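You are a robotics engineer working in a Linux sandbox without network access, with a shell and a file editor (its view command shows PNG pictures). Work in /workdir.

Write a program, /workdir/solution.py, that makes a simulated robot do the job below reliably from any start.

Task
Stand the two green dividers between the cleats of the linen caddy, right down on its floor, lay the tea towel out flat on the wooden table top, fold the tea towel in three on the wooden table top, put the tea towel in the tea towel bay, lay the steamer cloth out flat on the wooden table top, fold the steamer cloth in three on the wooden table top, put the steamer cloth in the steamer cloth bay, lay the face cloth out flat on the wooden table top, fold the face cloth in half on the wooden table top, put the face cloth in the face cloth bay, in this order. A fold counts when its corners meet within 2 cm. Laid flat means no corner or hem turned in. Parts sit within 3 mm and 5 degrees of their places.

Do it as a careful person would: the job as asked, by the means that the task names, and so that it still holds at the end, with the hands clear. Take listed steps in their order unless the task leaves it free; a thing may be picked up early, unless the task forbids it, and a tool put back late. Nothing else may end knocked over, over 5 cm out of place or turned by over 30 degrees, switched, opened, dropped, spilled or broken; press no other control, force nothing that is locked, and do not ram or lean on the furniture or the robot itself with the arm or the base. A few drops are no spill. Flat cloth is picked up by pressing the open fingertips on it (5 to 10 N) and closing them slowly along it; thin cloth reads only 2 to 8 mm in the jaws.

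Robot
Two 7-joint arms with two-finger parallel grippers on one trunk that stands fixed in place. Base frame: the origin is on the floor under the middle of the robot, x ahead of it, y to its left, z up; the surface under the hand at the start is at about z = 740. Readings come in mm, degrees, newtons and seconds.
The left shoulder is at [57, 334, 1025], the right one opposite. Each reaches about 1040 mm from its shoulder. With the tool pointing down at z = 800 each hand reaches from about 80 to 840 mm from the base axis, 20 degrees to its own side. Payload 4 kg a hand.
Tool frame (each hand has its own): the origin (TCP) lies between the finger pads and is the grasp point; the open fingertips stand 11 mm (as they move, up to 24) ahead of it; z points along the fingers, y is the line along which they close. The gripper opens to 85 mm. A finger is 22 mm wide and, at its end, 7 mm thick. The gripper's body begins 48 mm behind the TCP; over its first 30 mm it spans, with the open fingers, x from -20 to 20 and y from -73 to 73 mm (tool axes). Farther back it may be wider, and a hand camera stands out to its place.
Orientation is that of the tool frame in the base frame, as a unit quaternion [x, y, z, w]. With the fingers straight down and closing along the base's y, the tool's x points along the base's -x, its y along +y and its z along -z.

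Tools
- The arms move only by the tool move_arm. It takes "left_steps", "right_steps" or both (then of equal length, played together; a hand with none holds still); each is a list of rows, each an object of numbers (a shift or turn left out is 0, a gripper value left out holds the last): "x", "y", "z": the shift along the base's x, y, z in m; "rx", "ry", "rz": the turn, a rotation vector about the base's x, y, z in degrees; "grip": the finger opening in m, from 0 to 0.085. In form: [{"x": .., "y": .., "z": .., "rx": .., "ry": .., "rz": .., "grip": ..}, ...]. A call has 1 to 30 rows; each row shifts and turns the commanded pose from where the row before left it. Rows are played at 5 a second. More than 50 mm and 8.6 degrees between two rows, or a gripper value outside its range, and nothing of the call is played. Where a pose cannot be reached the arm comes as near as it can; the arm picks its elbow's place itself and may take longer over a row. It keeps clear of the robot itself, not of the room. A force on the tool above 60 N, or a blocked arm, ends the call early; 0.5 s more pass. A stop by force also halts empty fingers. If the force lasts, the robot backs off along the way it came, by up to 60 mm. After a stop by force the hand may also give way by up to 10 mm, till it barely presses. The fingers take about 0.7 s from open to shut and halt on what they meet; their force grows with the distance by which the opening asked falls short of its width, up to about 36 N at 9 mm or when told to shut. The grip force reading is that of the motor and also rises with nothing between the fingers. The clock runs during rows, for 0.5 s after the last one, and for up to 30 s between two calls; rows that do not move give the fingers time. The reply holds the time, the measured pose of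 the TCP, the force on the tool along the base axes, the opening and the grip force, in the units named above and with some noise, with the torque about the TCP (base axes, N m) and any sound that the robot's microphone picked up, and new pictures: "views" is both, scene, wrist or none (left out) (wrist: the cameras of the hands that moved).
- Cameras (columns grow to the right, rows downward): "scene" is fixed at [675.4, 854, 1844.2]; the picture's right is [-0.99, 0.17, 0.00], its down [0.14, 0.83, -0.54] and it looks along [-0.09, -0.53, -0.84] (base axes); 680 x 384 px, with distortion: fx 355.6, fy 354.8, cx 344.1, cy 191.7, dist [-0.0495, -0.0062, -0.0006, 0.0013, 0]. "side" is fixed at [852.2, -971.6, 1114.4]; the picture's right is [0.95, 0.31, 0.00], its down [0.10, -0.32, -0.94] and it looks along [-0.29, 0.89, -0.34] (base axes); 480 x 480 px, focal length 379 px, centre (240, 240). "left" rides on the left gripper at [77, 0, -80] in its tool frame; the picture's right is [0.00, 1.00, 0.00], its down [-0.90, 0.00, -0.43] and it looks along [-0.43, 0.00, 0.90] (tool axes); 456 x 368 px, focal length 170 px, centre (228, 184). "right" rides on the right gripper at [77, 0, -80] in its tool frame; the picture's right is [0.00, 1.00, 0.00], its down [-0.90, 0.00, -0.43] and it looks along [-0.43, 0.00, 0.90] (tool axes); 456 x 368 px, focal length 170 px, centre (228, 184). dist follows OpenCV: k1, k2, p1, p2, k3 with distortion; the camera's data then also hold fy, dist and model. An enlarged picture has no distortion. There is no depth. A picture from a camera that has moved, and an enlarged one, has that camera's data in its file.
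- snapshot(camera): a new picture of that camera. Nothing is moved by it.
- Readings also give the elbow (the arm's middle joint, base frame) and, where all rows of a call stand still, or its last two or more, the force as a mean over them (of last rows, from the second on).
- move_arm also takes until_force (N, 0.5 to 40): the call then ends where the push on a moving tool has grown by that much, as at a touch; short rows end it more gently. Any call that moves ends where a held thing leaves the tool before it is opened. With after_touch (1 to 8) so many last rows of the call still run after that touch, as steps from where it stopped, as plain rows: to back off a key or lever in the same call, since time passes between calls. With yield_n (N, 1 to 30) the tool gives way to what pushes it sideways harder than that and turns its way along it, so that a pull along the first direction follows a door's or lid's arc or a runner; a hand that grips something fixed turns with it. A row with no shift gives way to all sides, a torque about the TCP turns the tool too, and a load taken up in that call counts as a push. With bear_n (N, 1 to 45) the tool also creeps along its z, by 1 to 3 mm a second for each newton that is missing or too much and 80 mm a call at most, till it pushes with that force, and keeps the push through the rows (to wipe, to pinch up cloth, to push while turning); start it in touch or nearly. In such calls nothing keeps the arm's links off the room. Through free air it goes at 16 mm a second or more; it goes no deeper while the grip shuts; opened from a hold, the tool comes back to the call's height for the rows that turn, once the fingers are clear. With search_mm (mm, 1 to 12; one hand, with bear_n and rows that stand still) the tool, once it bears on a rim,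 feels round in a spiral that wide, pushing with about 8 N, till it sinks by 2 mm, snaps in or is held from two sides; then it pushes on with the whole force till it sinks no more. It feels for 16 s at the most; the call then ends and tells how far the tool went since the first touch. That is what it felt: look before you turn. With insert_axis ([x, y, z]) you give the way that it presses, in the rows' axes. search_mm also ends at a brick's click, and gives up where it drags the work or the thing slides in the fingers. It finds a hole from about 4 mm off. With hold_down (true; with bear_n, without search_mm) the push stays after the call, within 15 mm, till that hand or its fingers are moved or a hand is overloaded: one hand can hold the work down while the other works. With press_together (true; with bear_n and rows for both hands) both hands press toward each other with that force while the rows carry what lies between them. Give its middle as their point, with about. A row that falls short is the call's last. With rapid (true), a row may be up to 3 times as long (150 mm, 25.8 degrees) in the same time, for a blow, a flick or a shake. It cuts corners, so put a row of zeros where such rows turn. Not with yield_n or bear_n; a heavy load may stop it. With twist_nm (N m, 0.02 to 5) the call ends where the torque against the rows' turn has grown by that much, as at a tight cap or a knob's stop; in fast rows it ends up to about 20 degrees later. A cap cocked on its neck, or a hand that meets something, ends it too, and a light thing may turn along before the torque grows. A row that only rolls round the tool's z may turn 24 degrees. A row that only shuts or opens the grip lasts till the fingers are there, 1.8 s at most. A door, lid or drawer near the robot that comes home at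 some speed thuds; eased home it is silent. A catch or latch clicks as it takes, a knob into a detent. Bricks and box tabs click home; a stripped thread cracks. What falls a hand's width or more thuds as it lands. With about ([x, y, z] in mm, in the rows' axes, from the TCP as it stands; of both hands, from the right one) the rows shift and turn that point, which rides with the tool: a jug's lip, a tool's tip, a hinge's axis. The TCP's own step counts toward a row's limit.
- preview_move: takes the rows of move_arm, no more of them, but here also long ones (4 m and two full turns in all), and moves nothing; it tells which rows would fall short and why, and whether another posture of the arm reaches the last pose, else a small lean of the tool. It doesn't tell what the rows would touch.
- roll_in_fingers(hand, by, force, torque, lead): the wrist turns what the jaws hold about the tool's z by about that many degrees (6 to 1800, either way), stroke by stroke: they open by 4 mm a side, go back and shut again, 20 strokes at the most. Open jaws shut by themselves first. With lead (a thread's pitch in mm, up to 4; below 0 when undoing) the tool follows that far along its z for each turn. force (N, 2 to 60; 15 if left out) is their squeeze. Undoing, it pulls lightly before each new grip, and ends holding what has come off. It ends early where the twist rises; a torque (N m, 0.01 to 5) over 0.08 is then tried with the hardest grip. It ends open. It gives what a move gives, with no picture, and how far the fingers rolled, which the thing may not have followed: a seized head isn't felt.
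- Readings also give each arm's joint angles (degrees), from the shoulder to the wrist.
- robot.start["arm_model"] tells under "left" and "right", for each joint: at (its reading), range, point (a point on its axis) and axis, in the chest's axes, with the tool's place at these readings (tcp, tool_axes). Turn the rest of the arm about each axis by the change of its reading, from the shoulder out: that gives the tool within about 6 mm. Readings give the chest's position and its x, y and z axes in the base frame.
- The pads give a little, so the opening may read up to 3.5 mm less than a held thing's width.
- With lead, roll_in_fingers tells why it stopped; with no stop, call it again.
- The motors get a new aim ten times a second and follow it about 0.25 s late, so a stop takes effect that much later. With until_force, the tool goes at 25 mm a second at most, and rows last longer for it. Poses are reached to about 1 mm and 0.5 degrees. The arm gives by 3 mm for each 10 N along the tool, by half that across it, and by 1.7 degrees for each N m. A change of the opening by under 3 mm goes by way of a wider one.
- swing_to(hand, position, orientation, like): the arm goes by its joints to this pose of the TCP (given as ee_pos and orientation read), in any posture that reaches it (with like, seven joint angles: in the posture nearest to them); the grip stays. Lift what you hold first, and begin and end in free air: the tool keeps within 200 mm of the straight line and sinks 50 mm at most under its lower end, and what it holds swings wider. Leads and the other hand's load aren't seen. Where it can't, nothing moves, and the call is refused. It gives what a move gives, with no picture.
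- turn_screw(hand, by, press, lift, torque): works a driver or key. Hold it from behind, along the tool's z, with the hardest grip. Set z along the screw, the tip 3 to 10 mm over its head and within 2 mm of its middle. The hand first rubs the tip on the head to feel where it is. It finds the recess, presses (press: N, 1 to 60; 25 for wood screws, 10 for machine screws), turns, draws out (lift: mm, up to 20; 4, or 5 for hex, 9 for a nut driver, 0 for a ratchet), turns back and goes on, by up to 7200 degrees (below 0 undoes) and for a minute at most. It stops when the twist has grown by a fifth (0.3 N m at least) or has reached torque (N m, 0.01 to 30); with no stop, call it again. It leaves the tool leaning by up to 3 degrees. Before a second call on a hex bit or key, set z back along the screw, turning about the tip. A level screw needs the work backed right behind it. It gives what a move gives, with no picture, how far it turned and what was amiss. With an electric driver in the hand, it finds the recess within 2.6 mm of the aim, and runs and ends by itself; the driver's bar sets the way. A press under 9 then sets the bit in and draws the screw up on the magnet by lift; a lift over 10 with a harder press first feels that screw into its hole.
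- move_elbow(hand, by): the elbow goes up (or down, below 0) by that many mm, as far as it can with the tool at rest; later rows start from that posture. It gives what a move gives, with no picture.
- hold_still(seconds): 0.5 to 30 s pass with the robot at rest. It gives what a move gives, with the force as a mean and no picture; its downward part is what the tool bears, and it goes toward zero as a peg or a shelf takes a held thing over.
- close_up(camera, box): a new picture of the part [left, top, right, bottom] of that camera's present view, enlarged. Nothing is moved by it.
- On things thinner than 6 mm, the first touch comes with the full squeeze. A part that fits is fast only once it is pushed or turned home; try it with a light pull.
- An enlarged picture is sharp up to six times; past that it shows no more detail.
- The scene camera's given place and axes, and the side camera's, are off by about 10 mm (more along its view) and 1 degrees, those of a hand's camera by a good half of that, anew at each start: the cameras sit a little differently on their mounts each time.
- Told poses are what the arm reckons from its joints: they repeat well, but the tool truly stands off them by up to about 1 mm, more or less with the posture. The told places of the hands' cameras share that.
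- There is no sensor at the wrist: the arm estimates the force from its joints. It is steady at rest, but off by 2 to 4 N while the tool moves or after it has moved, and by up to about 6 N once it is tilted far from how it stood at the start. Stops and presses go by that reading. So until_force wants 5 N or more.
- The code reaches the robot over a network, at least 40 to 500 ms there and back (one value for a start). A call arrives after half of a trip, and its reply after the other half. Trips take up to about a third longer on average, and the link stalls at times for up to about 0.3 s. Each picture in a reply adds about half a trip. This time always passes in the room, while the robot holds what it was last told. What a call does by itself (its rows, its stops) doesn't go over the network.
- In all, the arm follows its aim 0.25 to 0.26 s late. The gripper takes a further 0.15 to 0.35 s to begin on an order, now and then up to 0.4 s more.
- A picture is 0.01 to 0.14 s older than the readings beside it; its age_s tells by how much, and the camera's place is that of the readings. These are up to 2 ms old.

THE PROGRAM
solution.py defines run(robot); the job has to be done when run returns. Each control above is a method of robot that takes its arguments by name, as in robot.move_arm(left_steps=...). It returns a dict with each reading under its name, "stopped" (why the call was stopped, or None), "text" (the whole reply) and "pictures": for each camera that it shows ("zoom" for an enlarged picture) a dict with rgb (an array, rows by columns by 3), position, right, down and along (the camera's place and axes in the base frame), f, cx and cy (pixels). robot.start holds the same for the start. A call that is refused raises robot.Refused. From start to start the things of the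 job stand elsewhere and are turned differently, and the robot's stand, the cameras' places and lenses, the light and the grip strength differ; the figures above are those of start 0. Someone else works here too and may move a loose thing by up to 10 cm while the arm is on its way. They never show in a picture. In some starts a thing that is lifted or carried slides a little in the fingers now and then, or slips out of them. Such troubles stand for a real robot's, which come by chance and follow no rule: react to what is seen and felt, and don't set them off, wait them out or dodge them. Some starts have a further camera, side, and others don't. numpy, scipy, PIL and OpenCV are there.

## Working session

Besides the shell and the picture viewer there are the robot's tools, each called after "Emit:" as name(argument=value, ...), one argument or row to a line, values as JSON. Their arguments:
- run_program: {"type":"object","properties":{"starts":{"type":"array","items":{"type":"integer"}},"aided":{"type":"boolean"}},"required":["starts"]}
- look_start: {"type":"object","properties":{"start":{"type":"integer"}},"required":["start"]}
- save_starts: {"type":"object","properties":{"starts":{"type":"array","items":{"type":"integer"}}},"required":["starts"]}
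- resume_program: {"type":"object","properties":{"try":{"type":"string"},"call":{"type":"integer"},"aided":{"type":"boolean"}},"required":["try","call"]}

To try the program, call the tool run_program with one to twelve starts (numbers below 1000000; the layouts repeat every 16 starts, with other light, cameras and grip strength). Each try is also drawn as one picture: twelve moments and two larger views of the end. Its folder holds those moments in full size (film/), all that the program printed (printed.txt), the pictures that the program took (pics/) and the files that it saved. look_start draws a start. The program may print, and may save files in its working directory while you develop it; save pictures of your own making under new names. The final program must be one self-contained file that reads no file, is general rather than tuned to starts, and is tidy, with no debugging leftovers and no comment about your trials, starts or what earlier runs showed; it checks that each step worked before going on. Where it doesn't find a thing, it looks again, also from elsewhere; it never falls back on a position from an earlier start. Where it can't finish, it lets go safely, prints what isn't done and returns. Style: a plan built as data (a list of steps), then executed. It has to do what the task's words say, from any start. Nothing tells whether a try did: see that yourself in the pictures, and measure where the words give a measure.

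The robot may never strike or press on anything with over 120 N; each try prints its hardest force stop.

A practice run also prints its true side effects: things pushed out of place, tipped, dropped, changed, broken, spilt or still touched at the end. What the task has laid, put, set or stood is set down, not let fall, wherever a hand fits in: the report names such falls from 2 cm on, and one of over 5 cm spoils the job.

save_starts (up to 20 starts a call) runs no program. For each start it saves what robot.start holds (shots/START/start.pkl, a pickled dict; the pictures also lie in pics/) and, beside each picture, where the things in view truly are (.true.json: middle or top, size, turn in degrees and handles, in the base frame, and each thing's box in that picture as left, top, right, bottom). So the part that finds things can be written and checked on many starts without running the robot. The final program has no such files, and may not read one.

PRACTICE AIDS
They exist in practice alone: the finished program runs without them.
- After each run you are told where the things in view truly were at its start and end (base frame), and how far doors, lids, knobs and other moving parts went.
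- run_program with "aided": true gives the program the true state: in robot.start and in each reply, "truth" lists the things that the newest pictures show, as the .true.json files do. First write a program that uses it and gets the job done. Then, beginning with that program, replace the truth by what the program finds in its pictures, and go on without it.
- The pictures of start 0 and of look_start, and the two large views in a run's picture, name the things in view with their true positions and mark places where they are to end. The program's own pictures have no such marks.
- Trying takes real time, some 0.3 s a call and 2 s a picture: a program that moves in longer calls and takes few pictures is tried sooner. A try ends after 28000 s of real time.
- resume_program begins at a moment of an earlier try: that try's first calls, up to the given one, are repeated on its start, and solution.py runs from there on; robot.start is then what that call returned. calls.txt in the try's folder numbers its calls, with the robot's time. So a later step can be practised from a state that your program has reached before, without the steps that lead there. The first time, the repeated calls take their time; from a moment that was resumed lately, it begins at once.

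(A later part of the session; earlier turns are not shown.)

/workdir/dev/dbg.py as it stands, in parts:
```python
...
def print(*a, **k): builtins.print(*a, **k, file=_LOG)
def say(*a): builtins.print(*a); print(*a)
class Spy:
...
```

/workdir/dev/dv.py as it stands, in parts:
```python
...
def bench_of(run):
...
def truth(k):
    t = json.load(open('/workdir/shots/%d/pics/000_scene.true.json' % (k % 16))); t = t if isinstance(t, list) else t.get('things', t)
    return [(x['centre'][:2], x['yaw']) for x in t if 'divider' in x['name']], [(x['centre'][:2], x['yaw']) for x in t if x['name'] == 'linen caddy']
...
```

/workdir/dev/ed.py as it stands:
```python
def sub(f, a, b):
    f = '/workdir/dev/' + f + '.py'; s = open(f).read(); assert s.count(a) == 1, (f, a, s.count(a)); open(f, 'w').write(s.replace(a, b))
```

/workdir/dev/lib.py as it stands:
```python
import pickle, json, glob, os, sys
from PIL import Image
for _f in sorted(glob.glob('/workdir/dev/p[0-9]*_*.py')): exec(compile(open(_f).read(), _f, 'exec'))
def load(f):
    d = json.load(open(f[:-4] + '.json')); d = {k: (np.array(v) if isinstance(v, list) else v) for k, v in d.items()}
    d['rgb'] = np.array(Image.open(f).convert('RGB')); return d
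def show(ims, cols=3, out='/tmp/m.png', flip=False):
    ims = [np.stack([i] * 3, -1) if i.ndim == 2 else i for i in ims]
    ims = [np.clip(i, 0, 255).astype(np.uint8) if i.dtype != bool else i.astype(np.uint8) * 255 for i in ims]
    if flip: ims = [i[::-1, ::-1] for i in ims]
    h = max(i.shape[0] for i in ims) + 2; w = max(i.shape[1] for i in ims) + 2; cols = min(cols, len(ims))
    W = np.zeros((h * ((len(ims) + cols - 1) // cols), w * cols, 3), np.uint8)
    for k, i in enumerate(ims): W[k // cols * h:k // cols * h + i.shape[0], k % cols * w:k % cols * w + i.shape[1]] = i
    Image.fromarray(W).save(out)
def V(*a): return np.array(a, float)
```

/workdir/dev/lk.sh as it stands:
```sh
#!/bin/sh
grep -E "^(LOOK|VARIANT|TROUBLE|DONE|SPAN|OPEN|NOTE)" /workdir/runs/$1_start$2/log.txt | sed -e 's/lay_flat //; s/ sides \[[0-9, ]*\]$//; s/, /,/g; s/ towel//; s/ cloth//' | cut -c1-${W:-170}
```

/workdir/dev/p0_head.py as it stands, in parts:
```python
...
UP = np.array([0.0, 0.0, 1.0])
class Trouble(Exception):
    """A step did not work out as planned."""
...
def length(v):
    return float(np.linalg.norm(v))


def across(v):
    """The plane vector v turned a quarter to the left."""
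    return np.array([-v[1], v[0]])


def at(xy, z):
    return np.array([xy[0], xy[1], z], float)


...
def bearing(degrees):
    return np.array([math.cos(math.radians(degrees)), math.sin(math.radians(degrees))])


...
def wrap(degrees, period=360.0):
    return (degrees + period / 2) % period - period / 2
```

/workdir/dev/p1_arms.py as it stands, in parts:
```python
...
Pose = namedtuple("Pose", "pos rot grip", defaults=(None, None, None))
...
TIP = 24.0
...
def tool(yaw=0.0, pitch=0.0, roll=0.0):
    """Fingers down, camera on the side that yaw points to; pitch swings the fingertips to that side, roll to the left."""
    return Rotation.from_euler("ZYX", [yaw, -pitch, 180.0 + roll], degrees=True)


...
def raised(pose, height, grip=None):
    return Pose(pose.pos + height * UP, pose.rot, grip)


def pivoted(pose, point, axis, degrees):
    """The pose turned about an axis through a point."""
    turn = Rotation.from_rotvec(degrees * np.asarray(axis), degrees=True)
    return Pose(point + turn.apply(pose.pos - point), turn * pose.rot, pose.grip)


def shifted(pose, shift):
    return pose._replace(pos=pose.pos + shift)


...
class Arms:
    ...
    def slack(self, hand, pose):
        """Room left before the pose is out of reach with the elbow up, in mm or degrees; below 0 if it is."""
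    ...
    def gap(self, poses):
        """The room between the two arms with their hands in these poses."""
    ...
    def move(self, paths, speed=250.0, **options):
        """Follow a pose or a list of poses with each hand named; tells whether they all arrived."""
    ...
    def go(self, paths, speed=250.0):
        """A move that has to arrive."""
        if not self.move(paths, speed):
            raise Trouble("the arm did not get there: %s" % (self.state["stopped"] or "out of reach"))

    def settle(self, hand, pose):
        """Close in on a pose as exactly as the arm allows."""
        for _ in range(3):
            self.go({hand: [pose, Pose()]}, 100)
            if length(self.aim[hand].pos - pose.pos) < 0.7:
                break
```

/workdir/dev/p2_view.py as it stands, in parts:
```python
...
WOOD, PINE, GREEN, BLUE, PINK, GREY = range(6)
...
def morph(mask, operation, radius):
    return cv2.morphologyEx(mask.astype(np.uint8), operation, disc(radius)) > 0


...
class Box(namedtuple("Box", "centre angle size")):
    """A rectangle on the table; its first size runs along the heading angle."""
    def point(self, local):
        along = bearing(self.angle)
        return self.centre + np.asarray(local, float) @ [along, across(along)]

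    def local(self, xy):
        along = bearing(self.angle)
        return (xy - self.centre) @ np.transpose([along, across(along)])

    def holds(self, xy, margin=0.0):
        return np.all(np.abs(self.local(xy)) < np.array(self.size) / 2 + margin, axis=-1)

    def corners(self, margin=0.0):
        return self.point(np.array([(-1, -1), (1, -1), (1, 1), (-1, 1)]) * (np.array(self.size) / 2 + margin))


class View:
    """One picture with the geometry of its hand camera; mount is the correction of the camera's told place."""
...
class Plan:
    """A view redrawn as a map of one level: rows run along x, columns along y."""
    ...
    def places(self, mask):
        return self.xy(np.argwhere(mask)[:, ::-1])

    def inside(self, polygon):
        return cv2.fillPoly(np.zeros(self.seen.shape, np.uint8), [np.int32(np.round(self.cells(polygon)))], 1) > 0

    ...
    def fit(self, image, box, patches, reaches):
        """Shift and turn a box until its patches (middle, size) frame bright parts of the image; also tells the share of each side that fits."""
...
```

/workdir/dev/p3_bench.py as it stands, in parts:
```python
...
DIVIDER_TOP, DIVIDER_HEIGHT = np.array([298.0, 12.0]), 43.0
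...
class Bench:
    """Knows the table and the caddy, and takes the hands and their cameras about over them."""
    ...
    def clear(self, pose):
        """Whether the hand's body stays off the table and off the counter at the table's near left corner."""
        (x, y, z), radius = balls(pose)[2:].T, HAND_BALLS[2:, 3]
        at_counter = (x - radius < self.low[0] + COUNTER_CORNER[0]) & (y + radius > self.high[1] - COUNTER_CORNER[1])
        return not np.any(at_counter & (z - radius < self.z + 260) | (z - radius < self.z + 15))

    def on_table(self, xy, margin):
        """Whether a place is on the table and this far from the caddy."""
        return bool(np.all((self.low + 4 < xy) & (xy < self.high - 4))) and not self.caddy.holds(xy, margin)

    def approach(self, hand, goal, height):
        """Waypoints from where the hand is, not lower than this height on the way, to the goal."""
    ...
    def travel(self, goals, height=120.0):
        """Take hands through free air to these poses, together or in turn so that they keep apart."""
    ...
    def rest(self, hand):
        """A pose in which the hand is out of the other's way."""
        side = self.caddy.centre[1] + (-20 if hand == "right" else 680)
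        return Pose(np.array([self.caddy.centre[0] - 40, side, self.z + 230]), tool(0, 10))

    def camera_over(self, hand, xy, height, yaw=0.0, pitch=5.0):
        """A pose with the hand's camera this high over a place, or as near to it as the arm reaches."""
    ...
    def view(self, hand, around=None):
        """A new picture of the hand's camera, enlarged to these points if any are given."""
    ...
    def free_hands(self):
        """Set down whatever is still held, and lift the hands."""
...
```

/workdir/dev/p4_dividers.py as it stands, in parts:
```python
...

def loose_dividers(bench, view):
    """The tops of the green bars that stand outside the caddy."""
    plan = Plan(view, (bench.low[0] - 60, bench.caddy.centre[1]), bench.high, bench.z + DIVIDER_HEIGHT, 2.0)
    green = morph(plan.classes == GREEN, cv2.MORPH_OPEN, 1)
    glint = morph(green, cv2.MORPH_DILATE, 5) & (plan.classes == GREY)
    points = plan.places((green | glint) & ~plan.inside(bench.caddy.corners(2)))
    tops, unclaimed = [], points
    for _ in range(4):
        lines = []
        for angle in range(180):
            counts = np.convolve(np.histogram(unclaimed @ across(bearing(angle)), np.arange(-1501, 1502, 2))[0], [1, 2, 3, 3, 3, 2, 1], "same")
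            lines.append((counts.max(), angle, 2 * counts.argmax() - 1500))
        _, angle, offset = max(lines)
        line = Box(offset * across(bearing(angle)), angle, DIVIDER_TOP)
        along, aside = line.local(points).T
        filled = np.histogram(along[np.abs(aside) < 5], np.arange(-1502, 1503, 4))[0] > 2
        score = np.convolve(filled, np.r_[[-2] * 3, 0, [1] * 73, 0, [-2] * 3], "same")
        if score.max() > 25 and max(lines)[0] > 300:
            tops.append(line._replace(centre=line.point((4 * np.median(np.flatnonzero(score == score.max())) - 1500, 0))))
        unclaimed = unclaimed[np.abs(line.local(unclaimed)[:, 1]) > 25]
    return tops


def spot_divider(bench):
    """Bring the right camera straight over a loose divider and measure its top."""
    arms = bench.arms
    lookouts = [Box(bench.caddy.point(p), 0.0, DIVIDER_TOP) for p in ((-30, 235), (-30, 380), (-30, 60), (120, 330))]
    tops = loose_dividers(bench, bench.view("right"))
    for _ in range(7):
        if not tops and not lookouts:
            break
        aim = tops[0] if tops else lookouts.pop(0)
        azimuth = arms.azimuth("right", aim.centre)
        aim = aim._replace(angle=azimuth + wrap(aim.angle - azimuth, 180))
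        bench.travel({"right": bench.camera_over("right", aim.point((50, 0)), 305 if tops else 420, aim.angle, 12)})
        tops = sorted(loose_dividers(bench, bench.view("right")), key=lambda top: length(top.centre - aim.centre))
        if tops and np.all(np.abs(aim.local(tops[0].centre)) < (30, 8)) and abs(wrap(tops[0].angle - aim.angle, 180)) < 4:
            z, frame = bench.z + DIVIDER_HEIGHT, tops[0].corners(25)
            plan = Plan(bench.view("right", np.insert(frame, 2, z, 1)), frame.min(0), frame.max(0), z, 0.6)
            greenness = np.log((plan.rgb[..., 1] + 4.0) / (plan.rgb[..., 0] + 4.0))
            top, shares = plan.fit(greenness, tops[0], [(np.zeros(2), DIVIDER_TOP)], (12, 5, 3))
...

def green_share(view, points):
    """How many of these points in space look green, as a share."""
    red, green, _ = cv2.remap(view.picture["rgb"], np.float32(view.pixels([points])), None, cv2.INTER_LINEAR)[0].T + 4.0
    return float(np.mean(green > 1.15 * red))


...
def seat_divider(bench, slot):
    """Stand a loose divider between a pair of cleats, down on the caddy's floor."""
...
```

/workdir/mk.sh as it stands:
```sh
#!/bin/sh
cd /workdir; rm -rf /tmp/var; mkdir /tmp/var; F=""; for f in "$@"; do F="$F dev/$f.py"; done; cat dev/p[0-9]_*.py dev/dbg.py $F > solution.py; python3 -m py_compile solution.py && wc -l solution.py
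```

View /tmp/m.png

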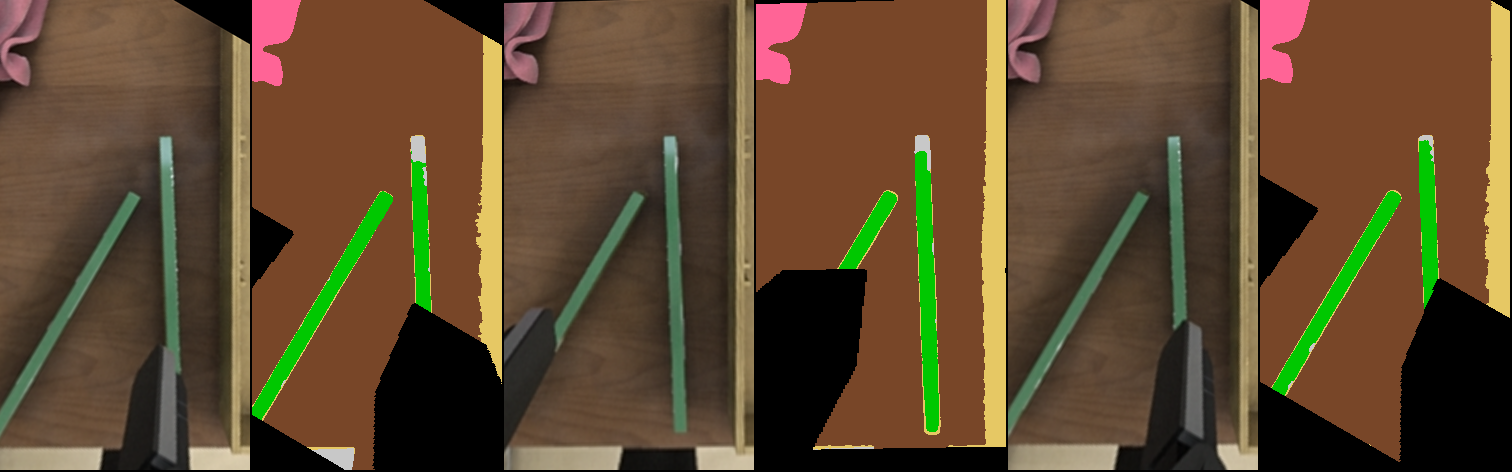

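```bash
cd /workdir; cp -r dev /tmp/dev_033; cat > /tmp/e.py <<'E'
exec(open('/workdir/dev/ed.py').read())
src=open('/workdir/dev/p4_dividers.py').read()
head=src[:src.index('def loose_dividers')]
tail=src[src.index('def green_share'):]
new='''def loose_dividers(bench, view):
    """The green bars outside the caddy, each as wide as it looks at the height of a standing divider's top."""
    plan = Plan(view, (bench.low[0] - 60, bench.caddy.centre[1]), bench.high, bench.z + DIVIDER_HEIGHT, 2.0)
    green = morph(plan.classes == GREEN, cv2.MORPH_OPEN, 1)
    glint = morph(green, cv2.MORPH_DILATE, 5) & (plan.classes == GREY)
    mask = (green | glint) & ~plan.inside(bench.caddy.corners(2))
    points, depths = plan.places(mask), cv2.distanceTransform(np.uint8(mask), cv2.DIST_L2, 5)[mask] * plan.cell
    bars, weights = [], depths.copy()
    for _ in range(4):
        lines = []
        for angle in range(180):
            counts = np.histogram(points @ across(bearing(angle)), np.arange(-1501, 1502, 2), weights=weights)[0]
            counts = np.convolve(counts, [1, 2, 3, 3, 3, 2, 1], "same")
            lines.append((counts.max(), angle, 2 * counts.argmax() - 1500))
        strength, angle, offset = max(lines)
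        line = Box(offset * across(bearing(angle)), angle, DIVIDER_TOP)
        along, aside = line.local(points).T
        filled = np.histogram(along[np.abs(aside) < 5], np.arange(-1502, 1503, 4))[0] > 2
        score = np.convolve(filled, np.r_[[-2] * 3, 0, [1] * 73, 0, [-2] * 3], "same")
        if score.max() > 25 and strength > 1200:
            middle = line.point((4 * np.median(np.flatnonzero(score == score.max())) - 1500, 0))
            bars.append(Box(middle, angle, (DIVIDER_TOP[0], 2 * np.percentile(depths[np.abs(aside) < 5], 75))))
        weights[np.abs(aside) < 25] = 0
    return bars


def misalignment(bar, other):
    return abs(bar.local(other.centre)[1]) + 2 * abs(wrap(bar.angle - other.angle, 180))


def upper_face(bench, bar, size, height):
    """A face of this size at this height, measured exactly from right over the bar; None if the bar shows no such face."""
    z, frame = bench.z + height, bar.corners(25)
    plan = Plan(bench.view("right", np.insert(frame, 2, z, 1)), frame.min(0), frame.max(0), z, 0.6)
    greenness = np.log((plan.rgb[..., 1] + 4.0) / (plan.rgb[..., 0] + 4.0))
    face, shares = plan.fit(greenness, bar._replace(size=size), [(np.zeros(2), size)], (14, 5, 3))
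    return face if shares.min() > 0.5 else None


def spot_divider(bench):
    """Bring the right camera straight over a loose divider that stands and give its top; a fallen one is righted first."""
    lookouts = [Box(bench.caddy.point(p), 0.0, DIVIDER_TOP) for p in ((-30, 235), (-30, 380), (-30, 60), (120, 330))]
    bars, fallen = loose_dividers(bench, bench.view("right")), []
    for _ in range(14):
        if not bars and not lookouts:
            break
        aim = bars[0] if bars else lookouts.pop(0)
        aim = aim._replace(angle=15 + wrap(aim.angle - 15, 180))
        bench.travel({"right": bench.camera_over("right", aim.point((50, 0)), 305 if bars else 420, aim.angle, 12)})
        bars = sorted(loose_dividers(bench, bench.view("right")), key=lambda bar: misalignment(aim, bar))
        if not bars or misalignment(aim, bars[0]) > 12 or length(aim.centre - bars[0].centre) > 30:
            continue
        bar = bars.pop(0)
        bar = bar._replace(angle=aim.angle + wrap(bar.angle - aim.angle, 180))
        if bar.size[1] < 20:
            if top := upper_face(bench, bar, DIVIDER_TOP, DIVIDER_HEIGHT):
                return top
            bars.append(bar)
        elif not bars or any(misalignment(bar, other) < 20 for other in fallen):
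            if not stand_up(bench, bar):
                draw_clear(bench, bar)
            bars = [bar]
        else:
            fallen.append(bar)
            bars.append(bar)
    raise Trouble("no loose divider is to be found standing")


def divider_grasp(bench, hand, tips, angle):
    """The hand's pose on a divider, and the one rolled just enough to be in reach; the divider follows that roll."""
    for roll, pitch in sorted(itertools.product(range(-12, 13, 4), range(-32, 33, 4)), key=lambda lean: 8 * abs(lean[0]) + abs(lean[1])):
        rot = tool(angle, pitch)
        level = Pose(tips + 11 * abs(math.sin(math.radians(pitch))) * UP - TIP * rot.apply(UP), rot)
        grasp = pivoted(level, tips, at(bearing(angle), 0), roll)
        if bench.arms.slack(hand, grasp) > 0 and bench.clear(grasp):
            return level, grasp
    raise Trouble("the divider is out of reach")


def shut_on(arms, hand, grasp, width):
    """Go down over a divider and grip it; tells whether it reads this wide, and lets go if not."""
    opening, above = arms.grip[hand], arms.aim[hand]
    if arms.move({hand: grasp}, 25, until_force=7):
        arms.settle(hand, grasp)
        arms.move({hand: [Pose(grip=0.0), Pose()]})
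    if abs(arms.opening(hand) - width) < 4:
        return True
    arms.go({hand: [Pose(grip=opening), above]})
    return False


def draw_clear(bench, bar):
    """Press on a divider that leans on something or lies close by it, and draw it away from the caddy."""
    way = across(bearing(bar.angle))
    way *= math.copysign(1, way @ (bar.centre - bench.caddy.centre))
    touch, _ = divider_grasp(bench, "right", at(bar.centre + way * (bar.size[1] / 2 - 9), bench.z + 4), bar.angle)
    bench.travel({"right": raised(touch, 55, 0.0)})
    if not bench.arms.move({"right": touch}, 25, until_force=7):
        bench.arms.move({"right": shifted(bench.arms.aim["right"], at(45 * way, 0))}, 30, bear_n=6)
    bench.arms.go({"right": raised(bench.arms.aim["right"], 70)})


def stand_up(bench, bar):
    """Hand a divider that lies flat from the right hand to the left, each leaning halfway, and stand it where it lay."""
    arms, thickness = bench.arms, DIVIDER_TOP[1]
    face = upper_face(bench, bar, np.array([DIVIDER_TOP[0], DIVIDER_HEIGHT]), thickness)
    if not (face and all(bench.on_table(face.point((40, side * 38)), 3) for side in (-1, 1))):
        return False
    lying, _ = divider_grasp(bench, "right", at(face.point((40, 0)), bench.z + 1), face.angle)
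    standing, _ = divider_grasp(bench, "left", at(face.point((-65, 0)), bench.z + 24), face.angle)
    bench.travel({"right": raised(lying, 25, 57.0)})
    if not shut_on(arms, "right", lying, DIVIDER_HEIGHT):
        return False

    def aloft(pose, height, roll):
        middle = at(face.centre, bench.z + height / 2)
        pose = pivoted(pivoted(pose, middle, UP, -face.angle), middle, (1, 0, 0), roll)
        return shifted(pose, at((500, face.centre[1] + 40), bench.z + 110) - middle)

    giving, taking = aloft(lying, thickness, 45), aloft(standing, DIVIDER_HEIGHT, -45)
    backed = {hand: shifted(pose, -45 * pose.rot.apply(UP)) for hand, pose in (("right", giving), ("left", taking))}
    arms.go({"right": [raised(lying, 70), giving]}, 150)
    arms.go({"left": bench.approach("left", backed["left"]._replace(grip=30.0), bench.z + 200)[1:]})
    if not shut_on(arms, "left", taking, thickness):
        arms.go({"left": bench.rest("left")})
        arms.go({"right": [raised(lying, 70), raised(lying, 15)]}, 150)
        raise Trouble("the left hand missed the divider")
    arms.go({"right": [Pose(grip=62.0), Pose(), backed["right"], bench.rest("right")]}, 150)
    arms.go({"left": [raised(standing, 70), raised(standing, 15)]}, 150)
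    arms.move({"left": raised(standing, -4)}, 25, until_force=8)
    arms.go({"left": [Pose(grip=30.0), raised(standing, 70)]})
    bench.travel({"left": bench.rest("left")})
    return True


def pick_divider(bench):
    """Grip a loose divider by its middle; gives its top as it stood and the hand's two poses on it."""
    top = spot_divider(bench)
    level, grasp = divider_grasp(bench, "right", at(top.centre, bench.z + 24), top.angle)
    if bench.caddy.holds(top.centre, 36):
        grasp = shifted(grasp, at(2.5 * across(bearing(bench.caddy.angle)), 0))
    bench.travel({"right": raised(grasp, 32, 23.0)})
    bench.arms.settle("right", raised(grasp, 28))
    if green_share(bench.view("right"), [at(top.point((along, 0)), bench.z + DIVIDER_HEIGHT) for along in range(-90, 31, 5)]) < 0.6:
        raise Trouble("the divider has been moved")
    if not shut_on(bench.arms, "right", grasp, DIVIDER_TOP[1]):
        raise Trouble("the fingers missed the divider")
    return top, level, grasp


'''
open('/workdir/dev/p4_dividers.py','w').write(head+new+tail)
E
python3 /tmp/e.py; cat > /tmp/a.py <<'E'
exec(open('/workdir/dev/dv.py').read().split("if __name__")[0])
for run,sl in (('033_start35',slice(6,11)),('033_start32',slice(5,15)),('033_start41',slice(6,9)),('033_start38',slice(6,9))):
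    b,files=bench_of(run); print(truth(int(run.split('start')[1]))[0])
    for f in files[sl]:
        v=View(load(f),b.mount); print(f[-13:-10],np.round(v.eye),[(np.round(t.centre).astype(int).tolist(),t.angle,round(float(t.size[1]))) for t in loose_dividers(b,v)])
E
python3 /tmp/a.py
```

```text
[([476.0, 71.0], 150.0), ([514.0, -41.0], 2.0)]
026 [ 609.  -35. 1159.] [([514, -42], 2, 16), ([567, 16], 149, 17)]
029 [ 611.  -17. 1044.] [([494, 60], 149, 14), ([572, -40], 2, 16)]
031 [ 623.  -48. 1045.] [([514, -42], 2, 16), ([596, -2], 148, 14)]
033 [ 635.  -34. 1044.] [([535, 36], 149, 14), ([583, -40], 1, 16)]
036 [ 636.  -50. 1045.] [([518, -42], 2, 16)]
[([584.0, 6.0], 3.0), ([542.0, -59.0], -1.0)]
024 [ 578. -257. 1088.] []
026 [ 608.  -19. 1166.] [([541, -59], 179, 16), ([582, 6], 3, 13)]
029 [ 597.  -54. 1052.] [([541, -57], 179, 13), ([584, 7], 3, 12)]
033 [625. -55. 902.] [([613, 2], 3, 24), ([561, -58], 179, 12)]
045 [ 580. -252. 1085.] []
046 [ 580. -252. 1085.] []
048 [ 607.  -20. 1167.] [([530, -32], 0, 42), ([582, 6], 3, 13)]
051 [ 583.  -26. 1052.] [([547, -34], 179, 40), ([584, 7], 3, 12)]
053 [ 603.  -37. 1052.] [([550, -34], 0, 40), ([584, 7], 3, 12)]
055 [ 602.  -28. 1053.] [([550, -32], 0, 40), ([584, 7], 3, 12)]
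[([559.0, 160.0], -16.0), ([578.0, 41.0], 4.0)]
027 [ 628.   21. 1055.] [([617, 136], 163, 25), ([579, 40], 4, 14)]
030 [ 636.   42. 1055.] [([579, 40], 4, 16), ([617, 138], 163, 22)]
035 [664.  44. 905.] [([625, 132], 161, 29), ([595, 42], 4, 12)]
[([638.0, 50.0], 29.0), ([594.0, -53.0], 1.0)]
026 [ 597.  -23. 1168.] [([638, 50], 29, 16), ([593, -54], 1, 16)]
029 [ 640.  -51. 1052.] [([642, 47], 29, 20), ([593, -54], 1, 16)]
034 [668. -50. 905.] [([591, 7], 31, 32), ([594, -53], 2, 12)]
```

```bash
cd /workdir; cat dev/mock.py | head -60; sed -i 's/if bar.size\[1\] < 20:/if bar.size[1] < 22:/' dev/p4_dividers.py; cat > /tmp/a.py <<'E'
exec(open('/workdir/dev/dv.py').read().split("if __name__")[0])
st=pickle.load(open('/workdir/shots/0/start.pkl','rb'))
class R: start=st
bench=Bench(R); b,_=bench_of('033_start32'); bench.low,bench.high,bench.caddy=b.low,b.high,b.caddy; arms=bench.arms
for c,a in (((545,-35),0),((650,50),29),((476,71),-30),((400,-60),0),((700,100),-20),((560,160),80)):
    face=Box(V(*c),a,(298,43))
    lying,g1=divider_grasp(bench,"right",at(face.point((40,0)),741),face.angle); standing,g2=divider_grasp(bench,"left",at(face.point((-65,0)),764),face.angle)
    def aloft(pose, height, roll):
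        middle = at(face.centre, bench.z + height / 2)
        pose = pivoted(pivoted(pose, middle, UP, -face.angle), middle, (1, 0, 0), roll)
        return shifted(pose, at((500, face.centre[1] + 40), bench.z + 110) - middle)
    giving, taking = aloft(lying, 12, 45), aloft(standing, 43, -45)
    print(c,a,[round(arms.slack(h,p)) for h,p in (('right',lying),('right',raised(lying,70)),('right',giving),('left',taking),('left',standing),('left',raised(standing,70)))],round(arms.gap({'right':giving,'left':taking})),np.round(giving.pos),np.round(taking.pos))
E
python3 /tmp/a.py
```

```text
class Mock:
    Refused = Exception
    def __init__(s, k):
        s.start = pickle.load(open('/workdir/shots/%d/start.pkl' % k, 'rb'))
        s.start['truth'] = json.load(open('/workdir/shots/%d/pics/000_scene.true.json' % k))['things']
        s.st = {k: v for k, v in s.start.items()}; s.st['stopped'] = None; s.st['text'] = ''; s.mingap = 1e9; s.minslack = 1e9; s.arms = None
    def swing_to(s, hand, position, orientation, like):
        s.st[hand + '_ee_pos'] = position; s.st[hand + '_orientation'] = orientation; return dict(s.st)
    def move_arm(s, **kw):
        n = max(len(kw.get(h + '_steps', [])) for h in HANDS); assert 0 < n <= 30
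        for i in range(n):
            P = {}
            for h in HANDS:
                p = np.array(s.st[h + '_ee_pos']); R = Rotation.from_quat(s.st[h + '_orientation'])
                if h + '_steps' in kw:
                    r = kw[h + '_steps'][i]; d = V(r['x'], r['y'], r['z']) * 1000; w = V(r['rx'], r['ry'], r['rz'])
                    assert length(d) <= 50 and length(w) <= 8.6 or kw.get('rapid')
                    p = p + d; R = Rotation.from_rotvec(w, degrees=True) * R
                    if 'grip' in r: s.st[h + '_opening'] = max(2, r['grip'] * 1000)
                    s.st[h + '_force'] = [0, 0, 7]
                s.st[h + '_ee_pos'] = np.round(p, 1).tolist(); s.st[h + '_orientation'] = R.as_quat().tolist(); P[h] = Pose(p, R)
                if s.arms: s.minslack = min(s.minslack, s.arms.slack(h, P[h]))
            s.mingap = min(s.mingap, s.arms.gap(P) if s.arms else 1e9)
        s.st['clock'] += n / 5 + 0.7
        return dict(s.st)
    def snapshot(s, camera): return dict(s.st, pictures={camera: s.start['pictures'][camera]})
    def close_up(s, camera, box): return dict(s.st, pictures={'zoom': s.start['pictures'][camera]})
def mock_bench(k):
    m = Mock(k); robot = Spy(m); b = Bench(robot)
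    T = np.array(robot.truth['wooden table top'][0]['top'])[:2]
    b.low, b.high = T - (345, 595), T + (342, 595); b.caddy = Box(T + (-66.5, -410), 0., CADDY_SIZE)
    for h in HANDS: b.arms.swing(h, b.rest(h))
    m.arms = b.arms
    return m, robot, b
(545, -35) 0 [54, 46, 58, 63, 58, 49] 47 [540.  -8. 863.] [435.  24. 869.]
(650, 50) 29 [16, 8, 72, 58, 48, 40] 46 [537.  76. 864.] [435. 109. 869.]
(476, 71) -30 [56, 48, 63, 57, 74, 63] 47 [540.  98. 863.] [435. 130. 869.]
(400, -60) 0 [73, 63, 57, 64, 68, 58] 47 [540. -33. 863.] [435.  -1. 869.]
(700, 100) -20 [3, -2, 82, 55, 49, 40] 26 [529. 125. 865.] [435. 159. 869.]
(560, 160) 80 [15, 7, 78, 51, 49, 49] 46 [537. 186. 864.] [435. 219. 869.]
```

```bash
cd /workdir; cat > dev/x10.py <<'E'
@guarded
def run(robot):
    class R:
        def __getattr__(s, n): return getattr(robot, n)
    r = R(); st = pickle.load(open('/workdir/shots/0/start.pkl', 'rb'))
    r.start = dict({a: st[a] for a in ('arm_model', 'chest position')}, **robot.start)
    b = Bench(Spy(r)); b.mount['right'], b.low, b.high, c = pickle.load(open('/tmp/bench_033_start32.pkl', 'rb')); b.caddy = Box(*c); b.z = 739.6
    for slot in ('far', 'near'):
        for _ in range(3):
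            try: seat_divider(b, slot); say('done', slot, b.robot.clock); break
            except Trouble as e: say(slot, e); b.free_hands()
E
./mk.sh r2 rs x10
```

```text
1690 solution.py
```

Emit:
resume_program(
  try="033_start32",
  call=34,
  aided=true,
)

```text
start 32: the program ran to its end; ended at 188 s after 73 calls; force stops 0; side effects: none; picture: runs/034_start32/film.png
truly, at the start (base frame, mm): caddy divider middle [584.0, 6.0, 761.0], turned 3.0 degrees; caddy divider middle [542.0, -59.0, 761.0], turned -1.0 degrees; tea towel middle [402.0, 385.0, 756.0], its own corners [[360.0, 509.0, 759.0], [326.0, 453.0, 741.0], [536.0, 284.0, 741.0], [403.0, 390.0, 768.0]], 26% lying open; wooden table top top [651.0, 150.0, 740.0], turned -90.0 degrees; tea towel bay top [434.0, -260.0, 746.0], turned -90.0 degrees; steamer cloth middle [671.0, 411.0, 756.0], its own corners [[641.0, 472.0, 743.0], [671.0, 373.0, 741.0], [701.0, 314.0, 741.0], [711.0, 525.0, 741.0]], 32% lying open; steamer cloth bay top [588.0, -260.0, 746.0], turned -90.0 degrees; face cloth middle [764.0, 107.0, 757.0], its own corners [[705.0, 182.0, 743.0], [727.0, 60.0, 743.0], [847.0, 4.0, 743.0], [809.0, 192.0, 744.0]], 34% lying open; face cloth bay top [738.0, -260.0, 746.0], turned -90.0 degrees; linen caddy middle [584.0, -260.0, 762.0], turned -90.0 degrees
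truly, at the end (base frame, mm): caddy divider middle [647.0, -255.0, 767.0], turned 91.0 degrees; caddy divider middle [517.0, -256.0, 767.0], turned 91.0 degrees; tea towel middle [402.0, 385.0, 756.0], its own corners [[360.0, 509.0, 759.0], [326.0, 453.0, 741.0], [536.0, 284.0, 741.0], [403.0, 390.0, 768.0]], 26% lying open; wooden table top top [651.0, 150.0, 740.0], turned -90.0 degrees; tea towel bay top [428.0, -257.0, 746.0], turned -89.0 degrees; steamer cloth middle [671.0, 411.0, 756.0], its own corners [[641.0, 472.0, 743.0], [671.0, 373.0, 741.0], [701.0, 314.0, 741.0], [711.0, 525.0, 741.0]], 32% lying open; steamer cloth bay top [582.0, -256.0, 746.0], turned -89.0 degrees; face cloth middle [764.0, 107.0, 757.0], its own corners [[705.0, 182.0, 743.0], [727.0, 60.0, 743.0], [847.0, 4.0, 743.0], [809.0, 192.0, 744.0]], 34% lying open; face cloth bay top [732.0, -254.0, 746.0], turned -89.0 degrees; linen caddy middle [578.0, -256.0, 762.0], turned -89.0 degrees; orange t-shirt middle [455.0, -644.0, 777.0], its own corners (two of the hem, then the upper outer ends) [[385.0, -646.0, 747.0], [446.0, -647.0, 746.0], [485.0, -741.0, 746.0], [398.0, -566.0, 751.0]], the middle of its top edge [540.0, -643.0, 748.0], 19% lying open; washing basket middle [553.0, -655.0, 777.0], turned -90.0 degrees; orange t-shirt middle [657.0, -663.0, 778.0], its own corners (two of the hem, then the upper outer ends) [[641.0, -706.0, 746.0], [644.0, -640.0, 746.0], [640.0, -573.0, 746.0], [696.0, -721.0, 746.0]], the middle of its top edge [661.0, -626.0, 793.0], 18% lying open
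done far 109.0
done near 188.2
```

```bash
cd /workdir; sed 's/ j\[[^]]*\]//g; s/real=[0-9]* //' runs/034_start32/log.txt | awk 'NR>=22 && NR<=52' | cut -c1-120
```

```text
     STOP stopped in row 7 (right hand): the force on the tool changed by as much as was asked; the commanded pose now l
  #29 t=109.0 move_arm 2  R [647.9, -253.7, 882.6] F[-0.5, -0.4, -1.1] o0.0/25
done far 109.0
  #30 t=112.6 move_arm 14  R [580.0, -321.5, 989.1] F[2.0, 0.7, -0.4] o85.1/0
  #33 t=117.0 move_arm 14  R [536.7, -21.7, 1066.1] F[0.2, 0.1, -1.4] o85.1/0
  #35 t=119.5 move_arm 6  R [538.6, -33.1, 950.6] F[1.1, 0.2, -0.5] o85.1/0
  #38 t=122.3 move_arm 7  R [582.9, -35.1, 789.1] F[0.2, 0.2, 0.5] o57.3/0
  #39 t=124.0 move_arm 5 {'until_force': 7} R [581.2, -35.9, 764.6] F[0.6, 0.7, 1.9] o57.3/0
  #40 t=125.2 move_arm 2  R [582.9, -34.7, 764.7] F[-0.7, 0.1, 1.9] o57.3/0
  #41 t=126.3 move_arm 2  R [582.0, -35.0, 765.1] F[0.0, 0.5, 0.8] o57.3/0
  #42 t=128.3 move_arm 2  R [582.2, -35.5, 765.4] F[0.9, 1.0, 0.9] o43.2/39
  #43 t=130.8 move_arm 9  R [539.6, -7.6, 862.5] F[-0.2, 0.4, -0.6] o43.2/39
  #44 t=134.3 move_arm 14  L [435.0, 55.7, 900.5] F[1.5, 0.4, -0.9] o30.1/0
  #45 t=136.9 move_arm 10 {'until_force': 7} L [435.3, 23.5, 868.1] F[2.5, -0.3, -0.6] o30.1/0
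  #46 t=138.1 move_arm 2  L [435.4, 23.8, 868.3] F[2.3, -0.5, -0.6] o30.1/0
  #47 t=139.8 move_arm 2  L [434.8, 25.0, 867.6] F[2.6, 1.3, -0.4] o12.2/40
  #48 t=143.7 move_arm 13  R [539.6, -277.2, 970.1] F[-0.3, 1.9, -0.6] o62.1/0
  #49 t=145.9 move_arm 8  L [476.9, -35.1, 803.1] F[2.5, 1.1, 0.9] o12.2/40
  #50 t=147.8 move_arm 4 {'until_force': 8} L [477.3, -34.9, 787.9] F[0.9, 1.5, 0.4] o12.2/40
     STOP stopped in row 4 (left hand): the force on the tool changed by as much as was asked; the commanded pose now li
  #51 t=149.7 move_arm 3  L [476.9, -34.4, 857.2] F[1.3, 0.9, -2.6] o30.1/0
  #52 t=153.0 move_arm 12  L [539.9, 424.9, 969.6] F[-0.3, 1.3, -0.5] o30.1/0
  #53 t=155.3 move_arm 8  R [540.9, -33.4, 949.8] F[1.1, 0.1, 0.6] o85.1/0
  #56 t=157.5 move_arm 4  R [541.4, -35.6, 819.2] F[-0.3, -0.6, 0.4] o22.7/0
  #57 t=158.6 move_arm 2  R [542.0, -35.6, 815.9] F[0.2, -0.3, 1.7] o22.7/0
  #59 t=160.8 move_arm 6 {'until_force': 7} R [540.5, -35.7, 787.5] F[0.3, -1.7, 0.5] o22.7/0
  #60 t=161.9 move_arm 2  R [541.9, -35.8, 787.7] F[-0.3, -1.5, 0.7] o22.7/0
  #61 t=163.4 move_arm 2  R [541.9, -35.9, 787.8] F[-0.5, -0.8, 1.1] o12.2/39
  #62 t=167.1 move_arm 15  R [503.5, -258.4, 843.7] F[1.4, 0.3, -0.1] o12.2/40
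  #63 t=168.2 move_arm 2  R [505.0, -257.7, 843.2] F[0.5, 0.0, -0.3] o12.2/40
  #64 t=169.4 move_arm 2  R [504.2, -258.3, 844.0] F[1.8, 1.3, -0.7] o12.2/40
```

View /workdir/runs/034_start32/film.png

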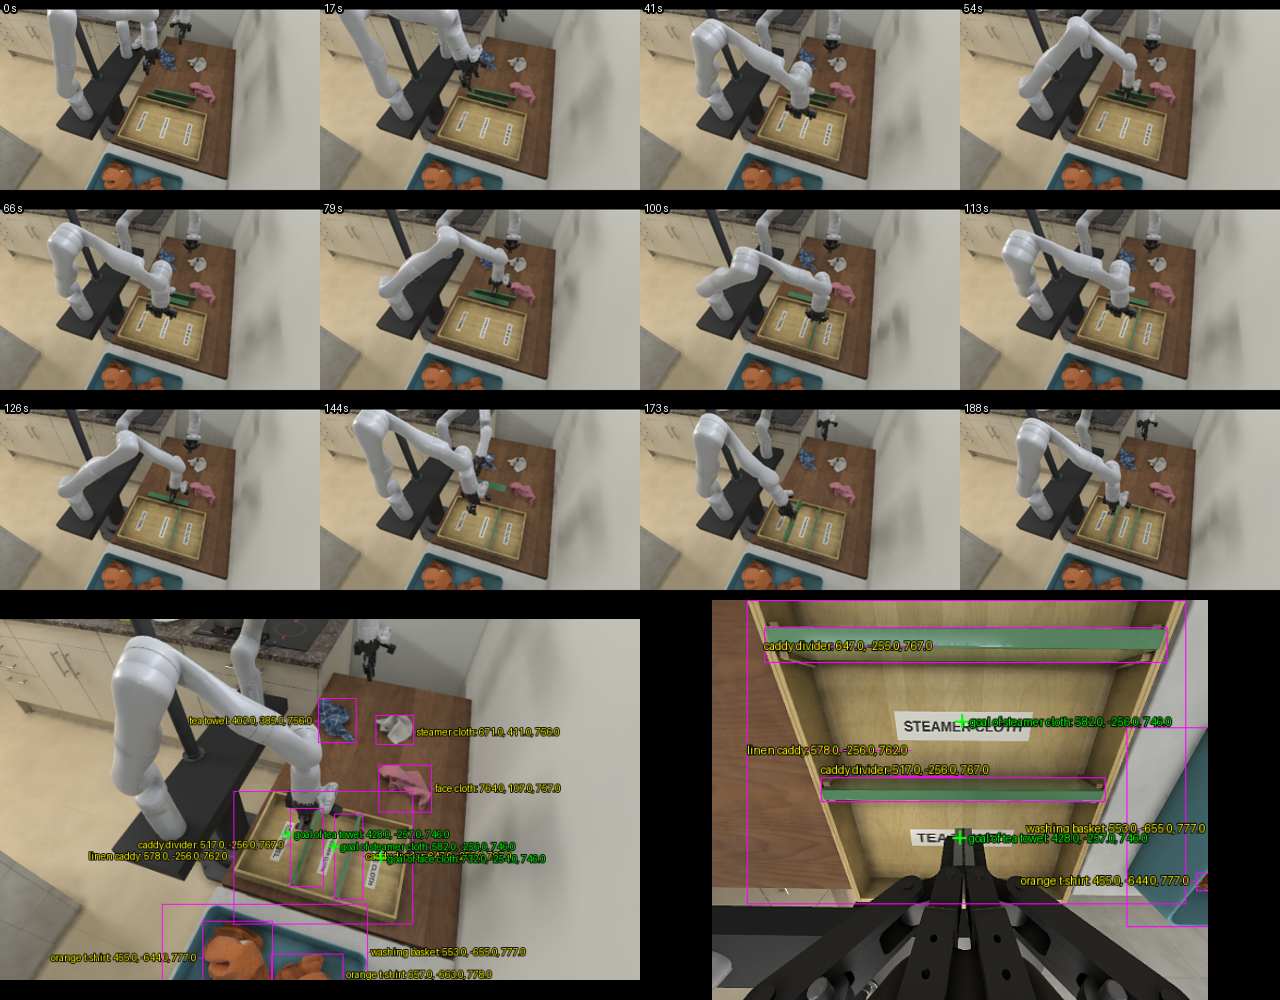

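```bash
cd /workdir; S=220 H=170 python3 dev/looks.py 6 033/34:9-10,17-18 033/35:27-28 033/36:33-34,39-40 033/38:27-28 033/40:5-6 033/43:8-9 033/44:35-36 033/41:31-32 033/46:4-5 033/40:10-11; for k in 34 35 36 38 40 41 43 44 46; do dev/lk.sh 033 $k | grep -A2 "OPEN fold" | grep -B1 -A1 NOTE | grep -E "NOTE|LOOK" | paste - - | grep steamer | cut -c1-105 | sed "s/^/$k /"; done
```

```text
34 NOTE grip [(1.9,22),(9.7,21)]	LOOK 10 fold steamer area 0.40 sides [104. 258.  85. 260.] fault 4 [[452,73
34 NOTE grip [(1.9,22),(9.7,22)]	LOOK 18 fold steamer area 0.40 sides [106. 251.  86. 266.] fault 7 [[456,79
34 NOTE grip [(1.9,22),(1.9,22)]	LOOK 25 fold steamer area 0.39 sides [ 90. 257. 100. 258.] fault 6 [[454,68
35 NOTE grip [(2.0,22),(2.0,22)]	LOOK 28 fold steamer area 0.42 sides [107. 258. 101. 256.] fault 11 [[450,-
36 NOTE grip [(2.0,34),(2.0,34)]	LOOK 34 fold steamer area 0.43 sides [102. 256. 105. 261.] fault 10 [[450,-
36 NOTE grip [(2.0,34),(2.0,34)]	LOOK 40 fold steamer area 0.37 sides [ 88. 263.  89. 252.] fault 7 [[432,23
38 NOTE grip [(1.6,38),(7.5,36)]	LOOK 28 fold steamer area 0.41 sides [105. 259.  89. 261.] fault 5 [[460,-3
40 NOTE grip [(2.1,33),(2.1,33)]	LOOK 6 fold steamer area 0.39 sides [ 84. 259. 105. 255.] fault 7 [[371,-13
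40 NOTE grip [(2.1,33),(2.1,32)]	LOOK 11 fold steamer area 0.36 sides [ 88. 264.  85. 256.] fault 6 [[445,-2
41 NOTE grip [(2.1,21),(2.1,36)]	LOOK 32 fold steamer area 0.37 sides [ 91. 267.  85. 258.] fault 11 [[460,7
43 NOTE grip [(7.6,24),(2.0,28)]	LOOK 9 fold steamer area 0.34 sides [ 89. 253.  77. 257.] fault 6 [[441,313
44 NOTE grip [(2.0,35),(2.0,34)]	LOOK 36 fold steamer area 0.39 sides [ 93. 259.  94. 265.] fault 8 [[422,32
46 NOTE grip [(9.5,23),(2.0,24)]	LOOK 5 fold steamer area 0.37 sides [ 85. 262.  89. 258.] fault 4 [[442,241
```

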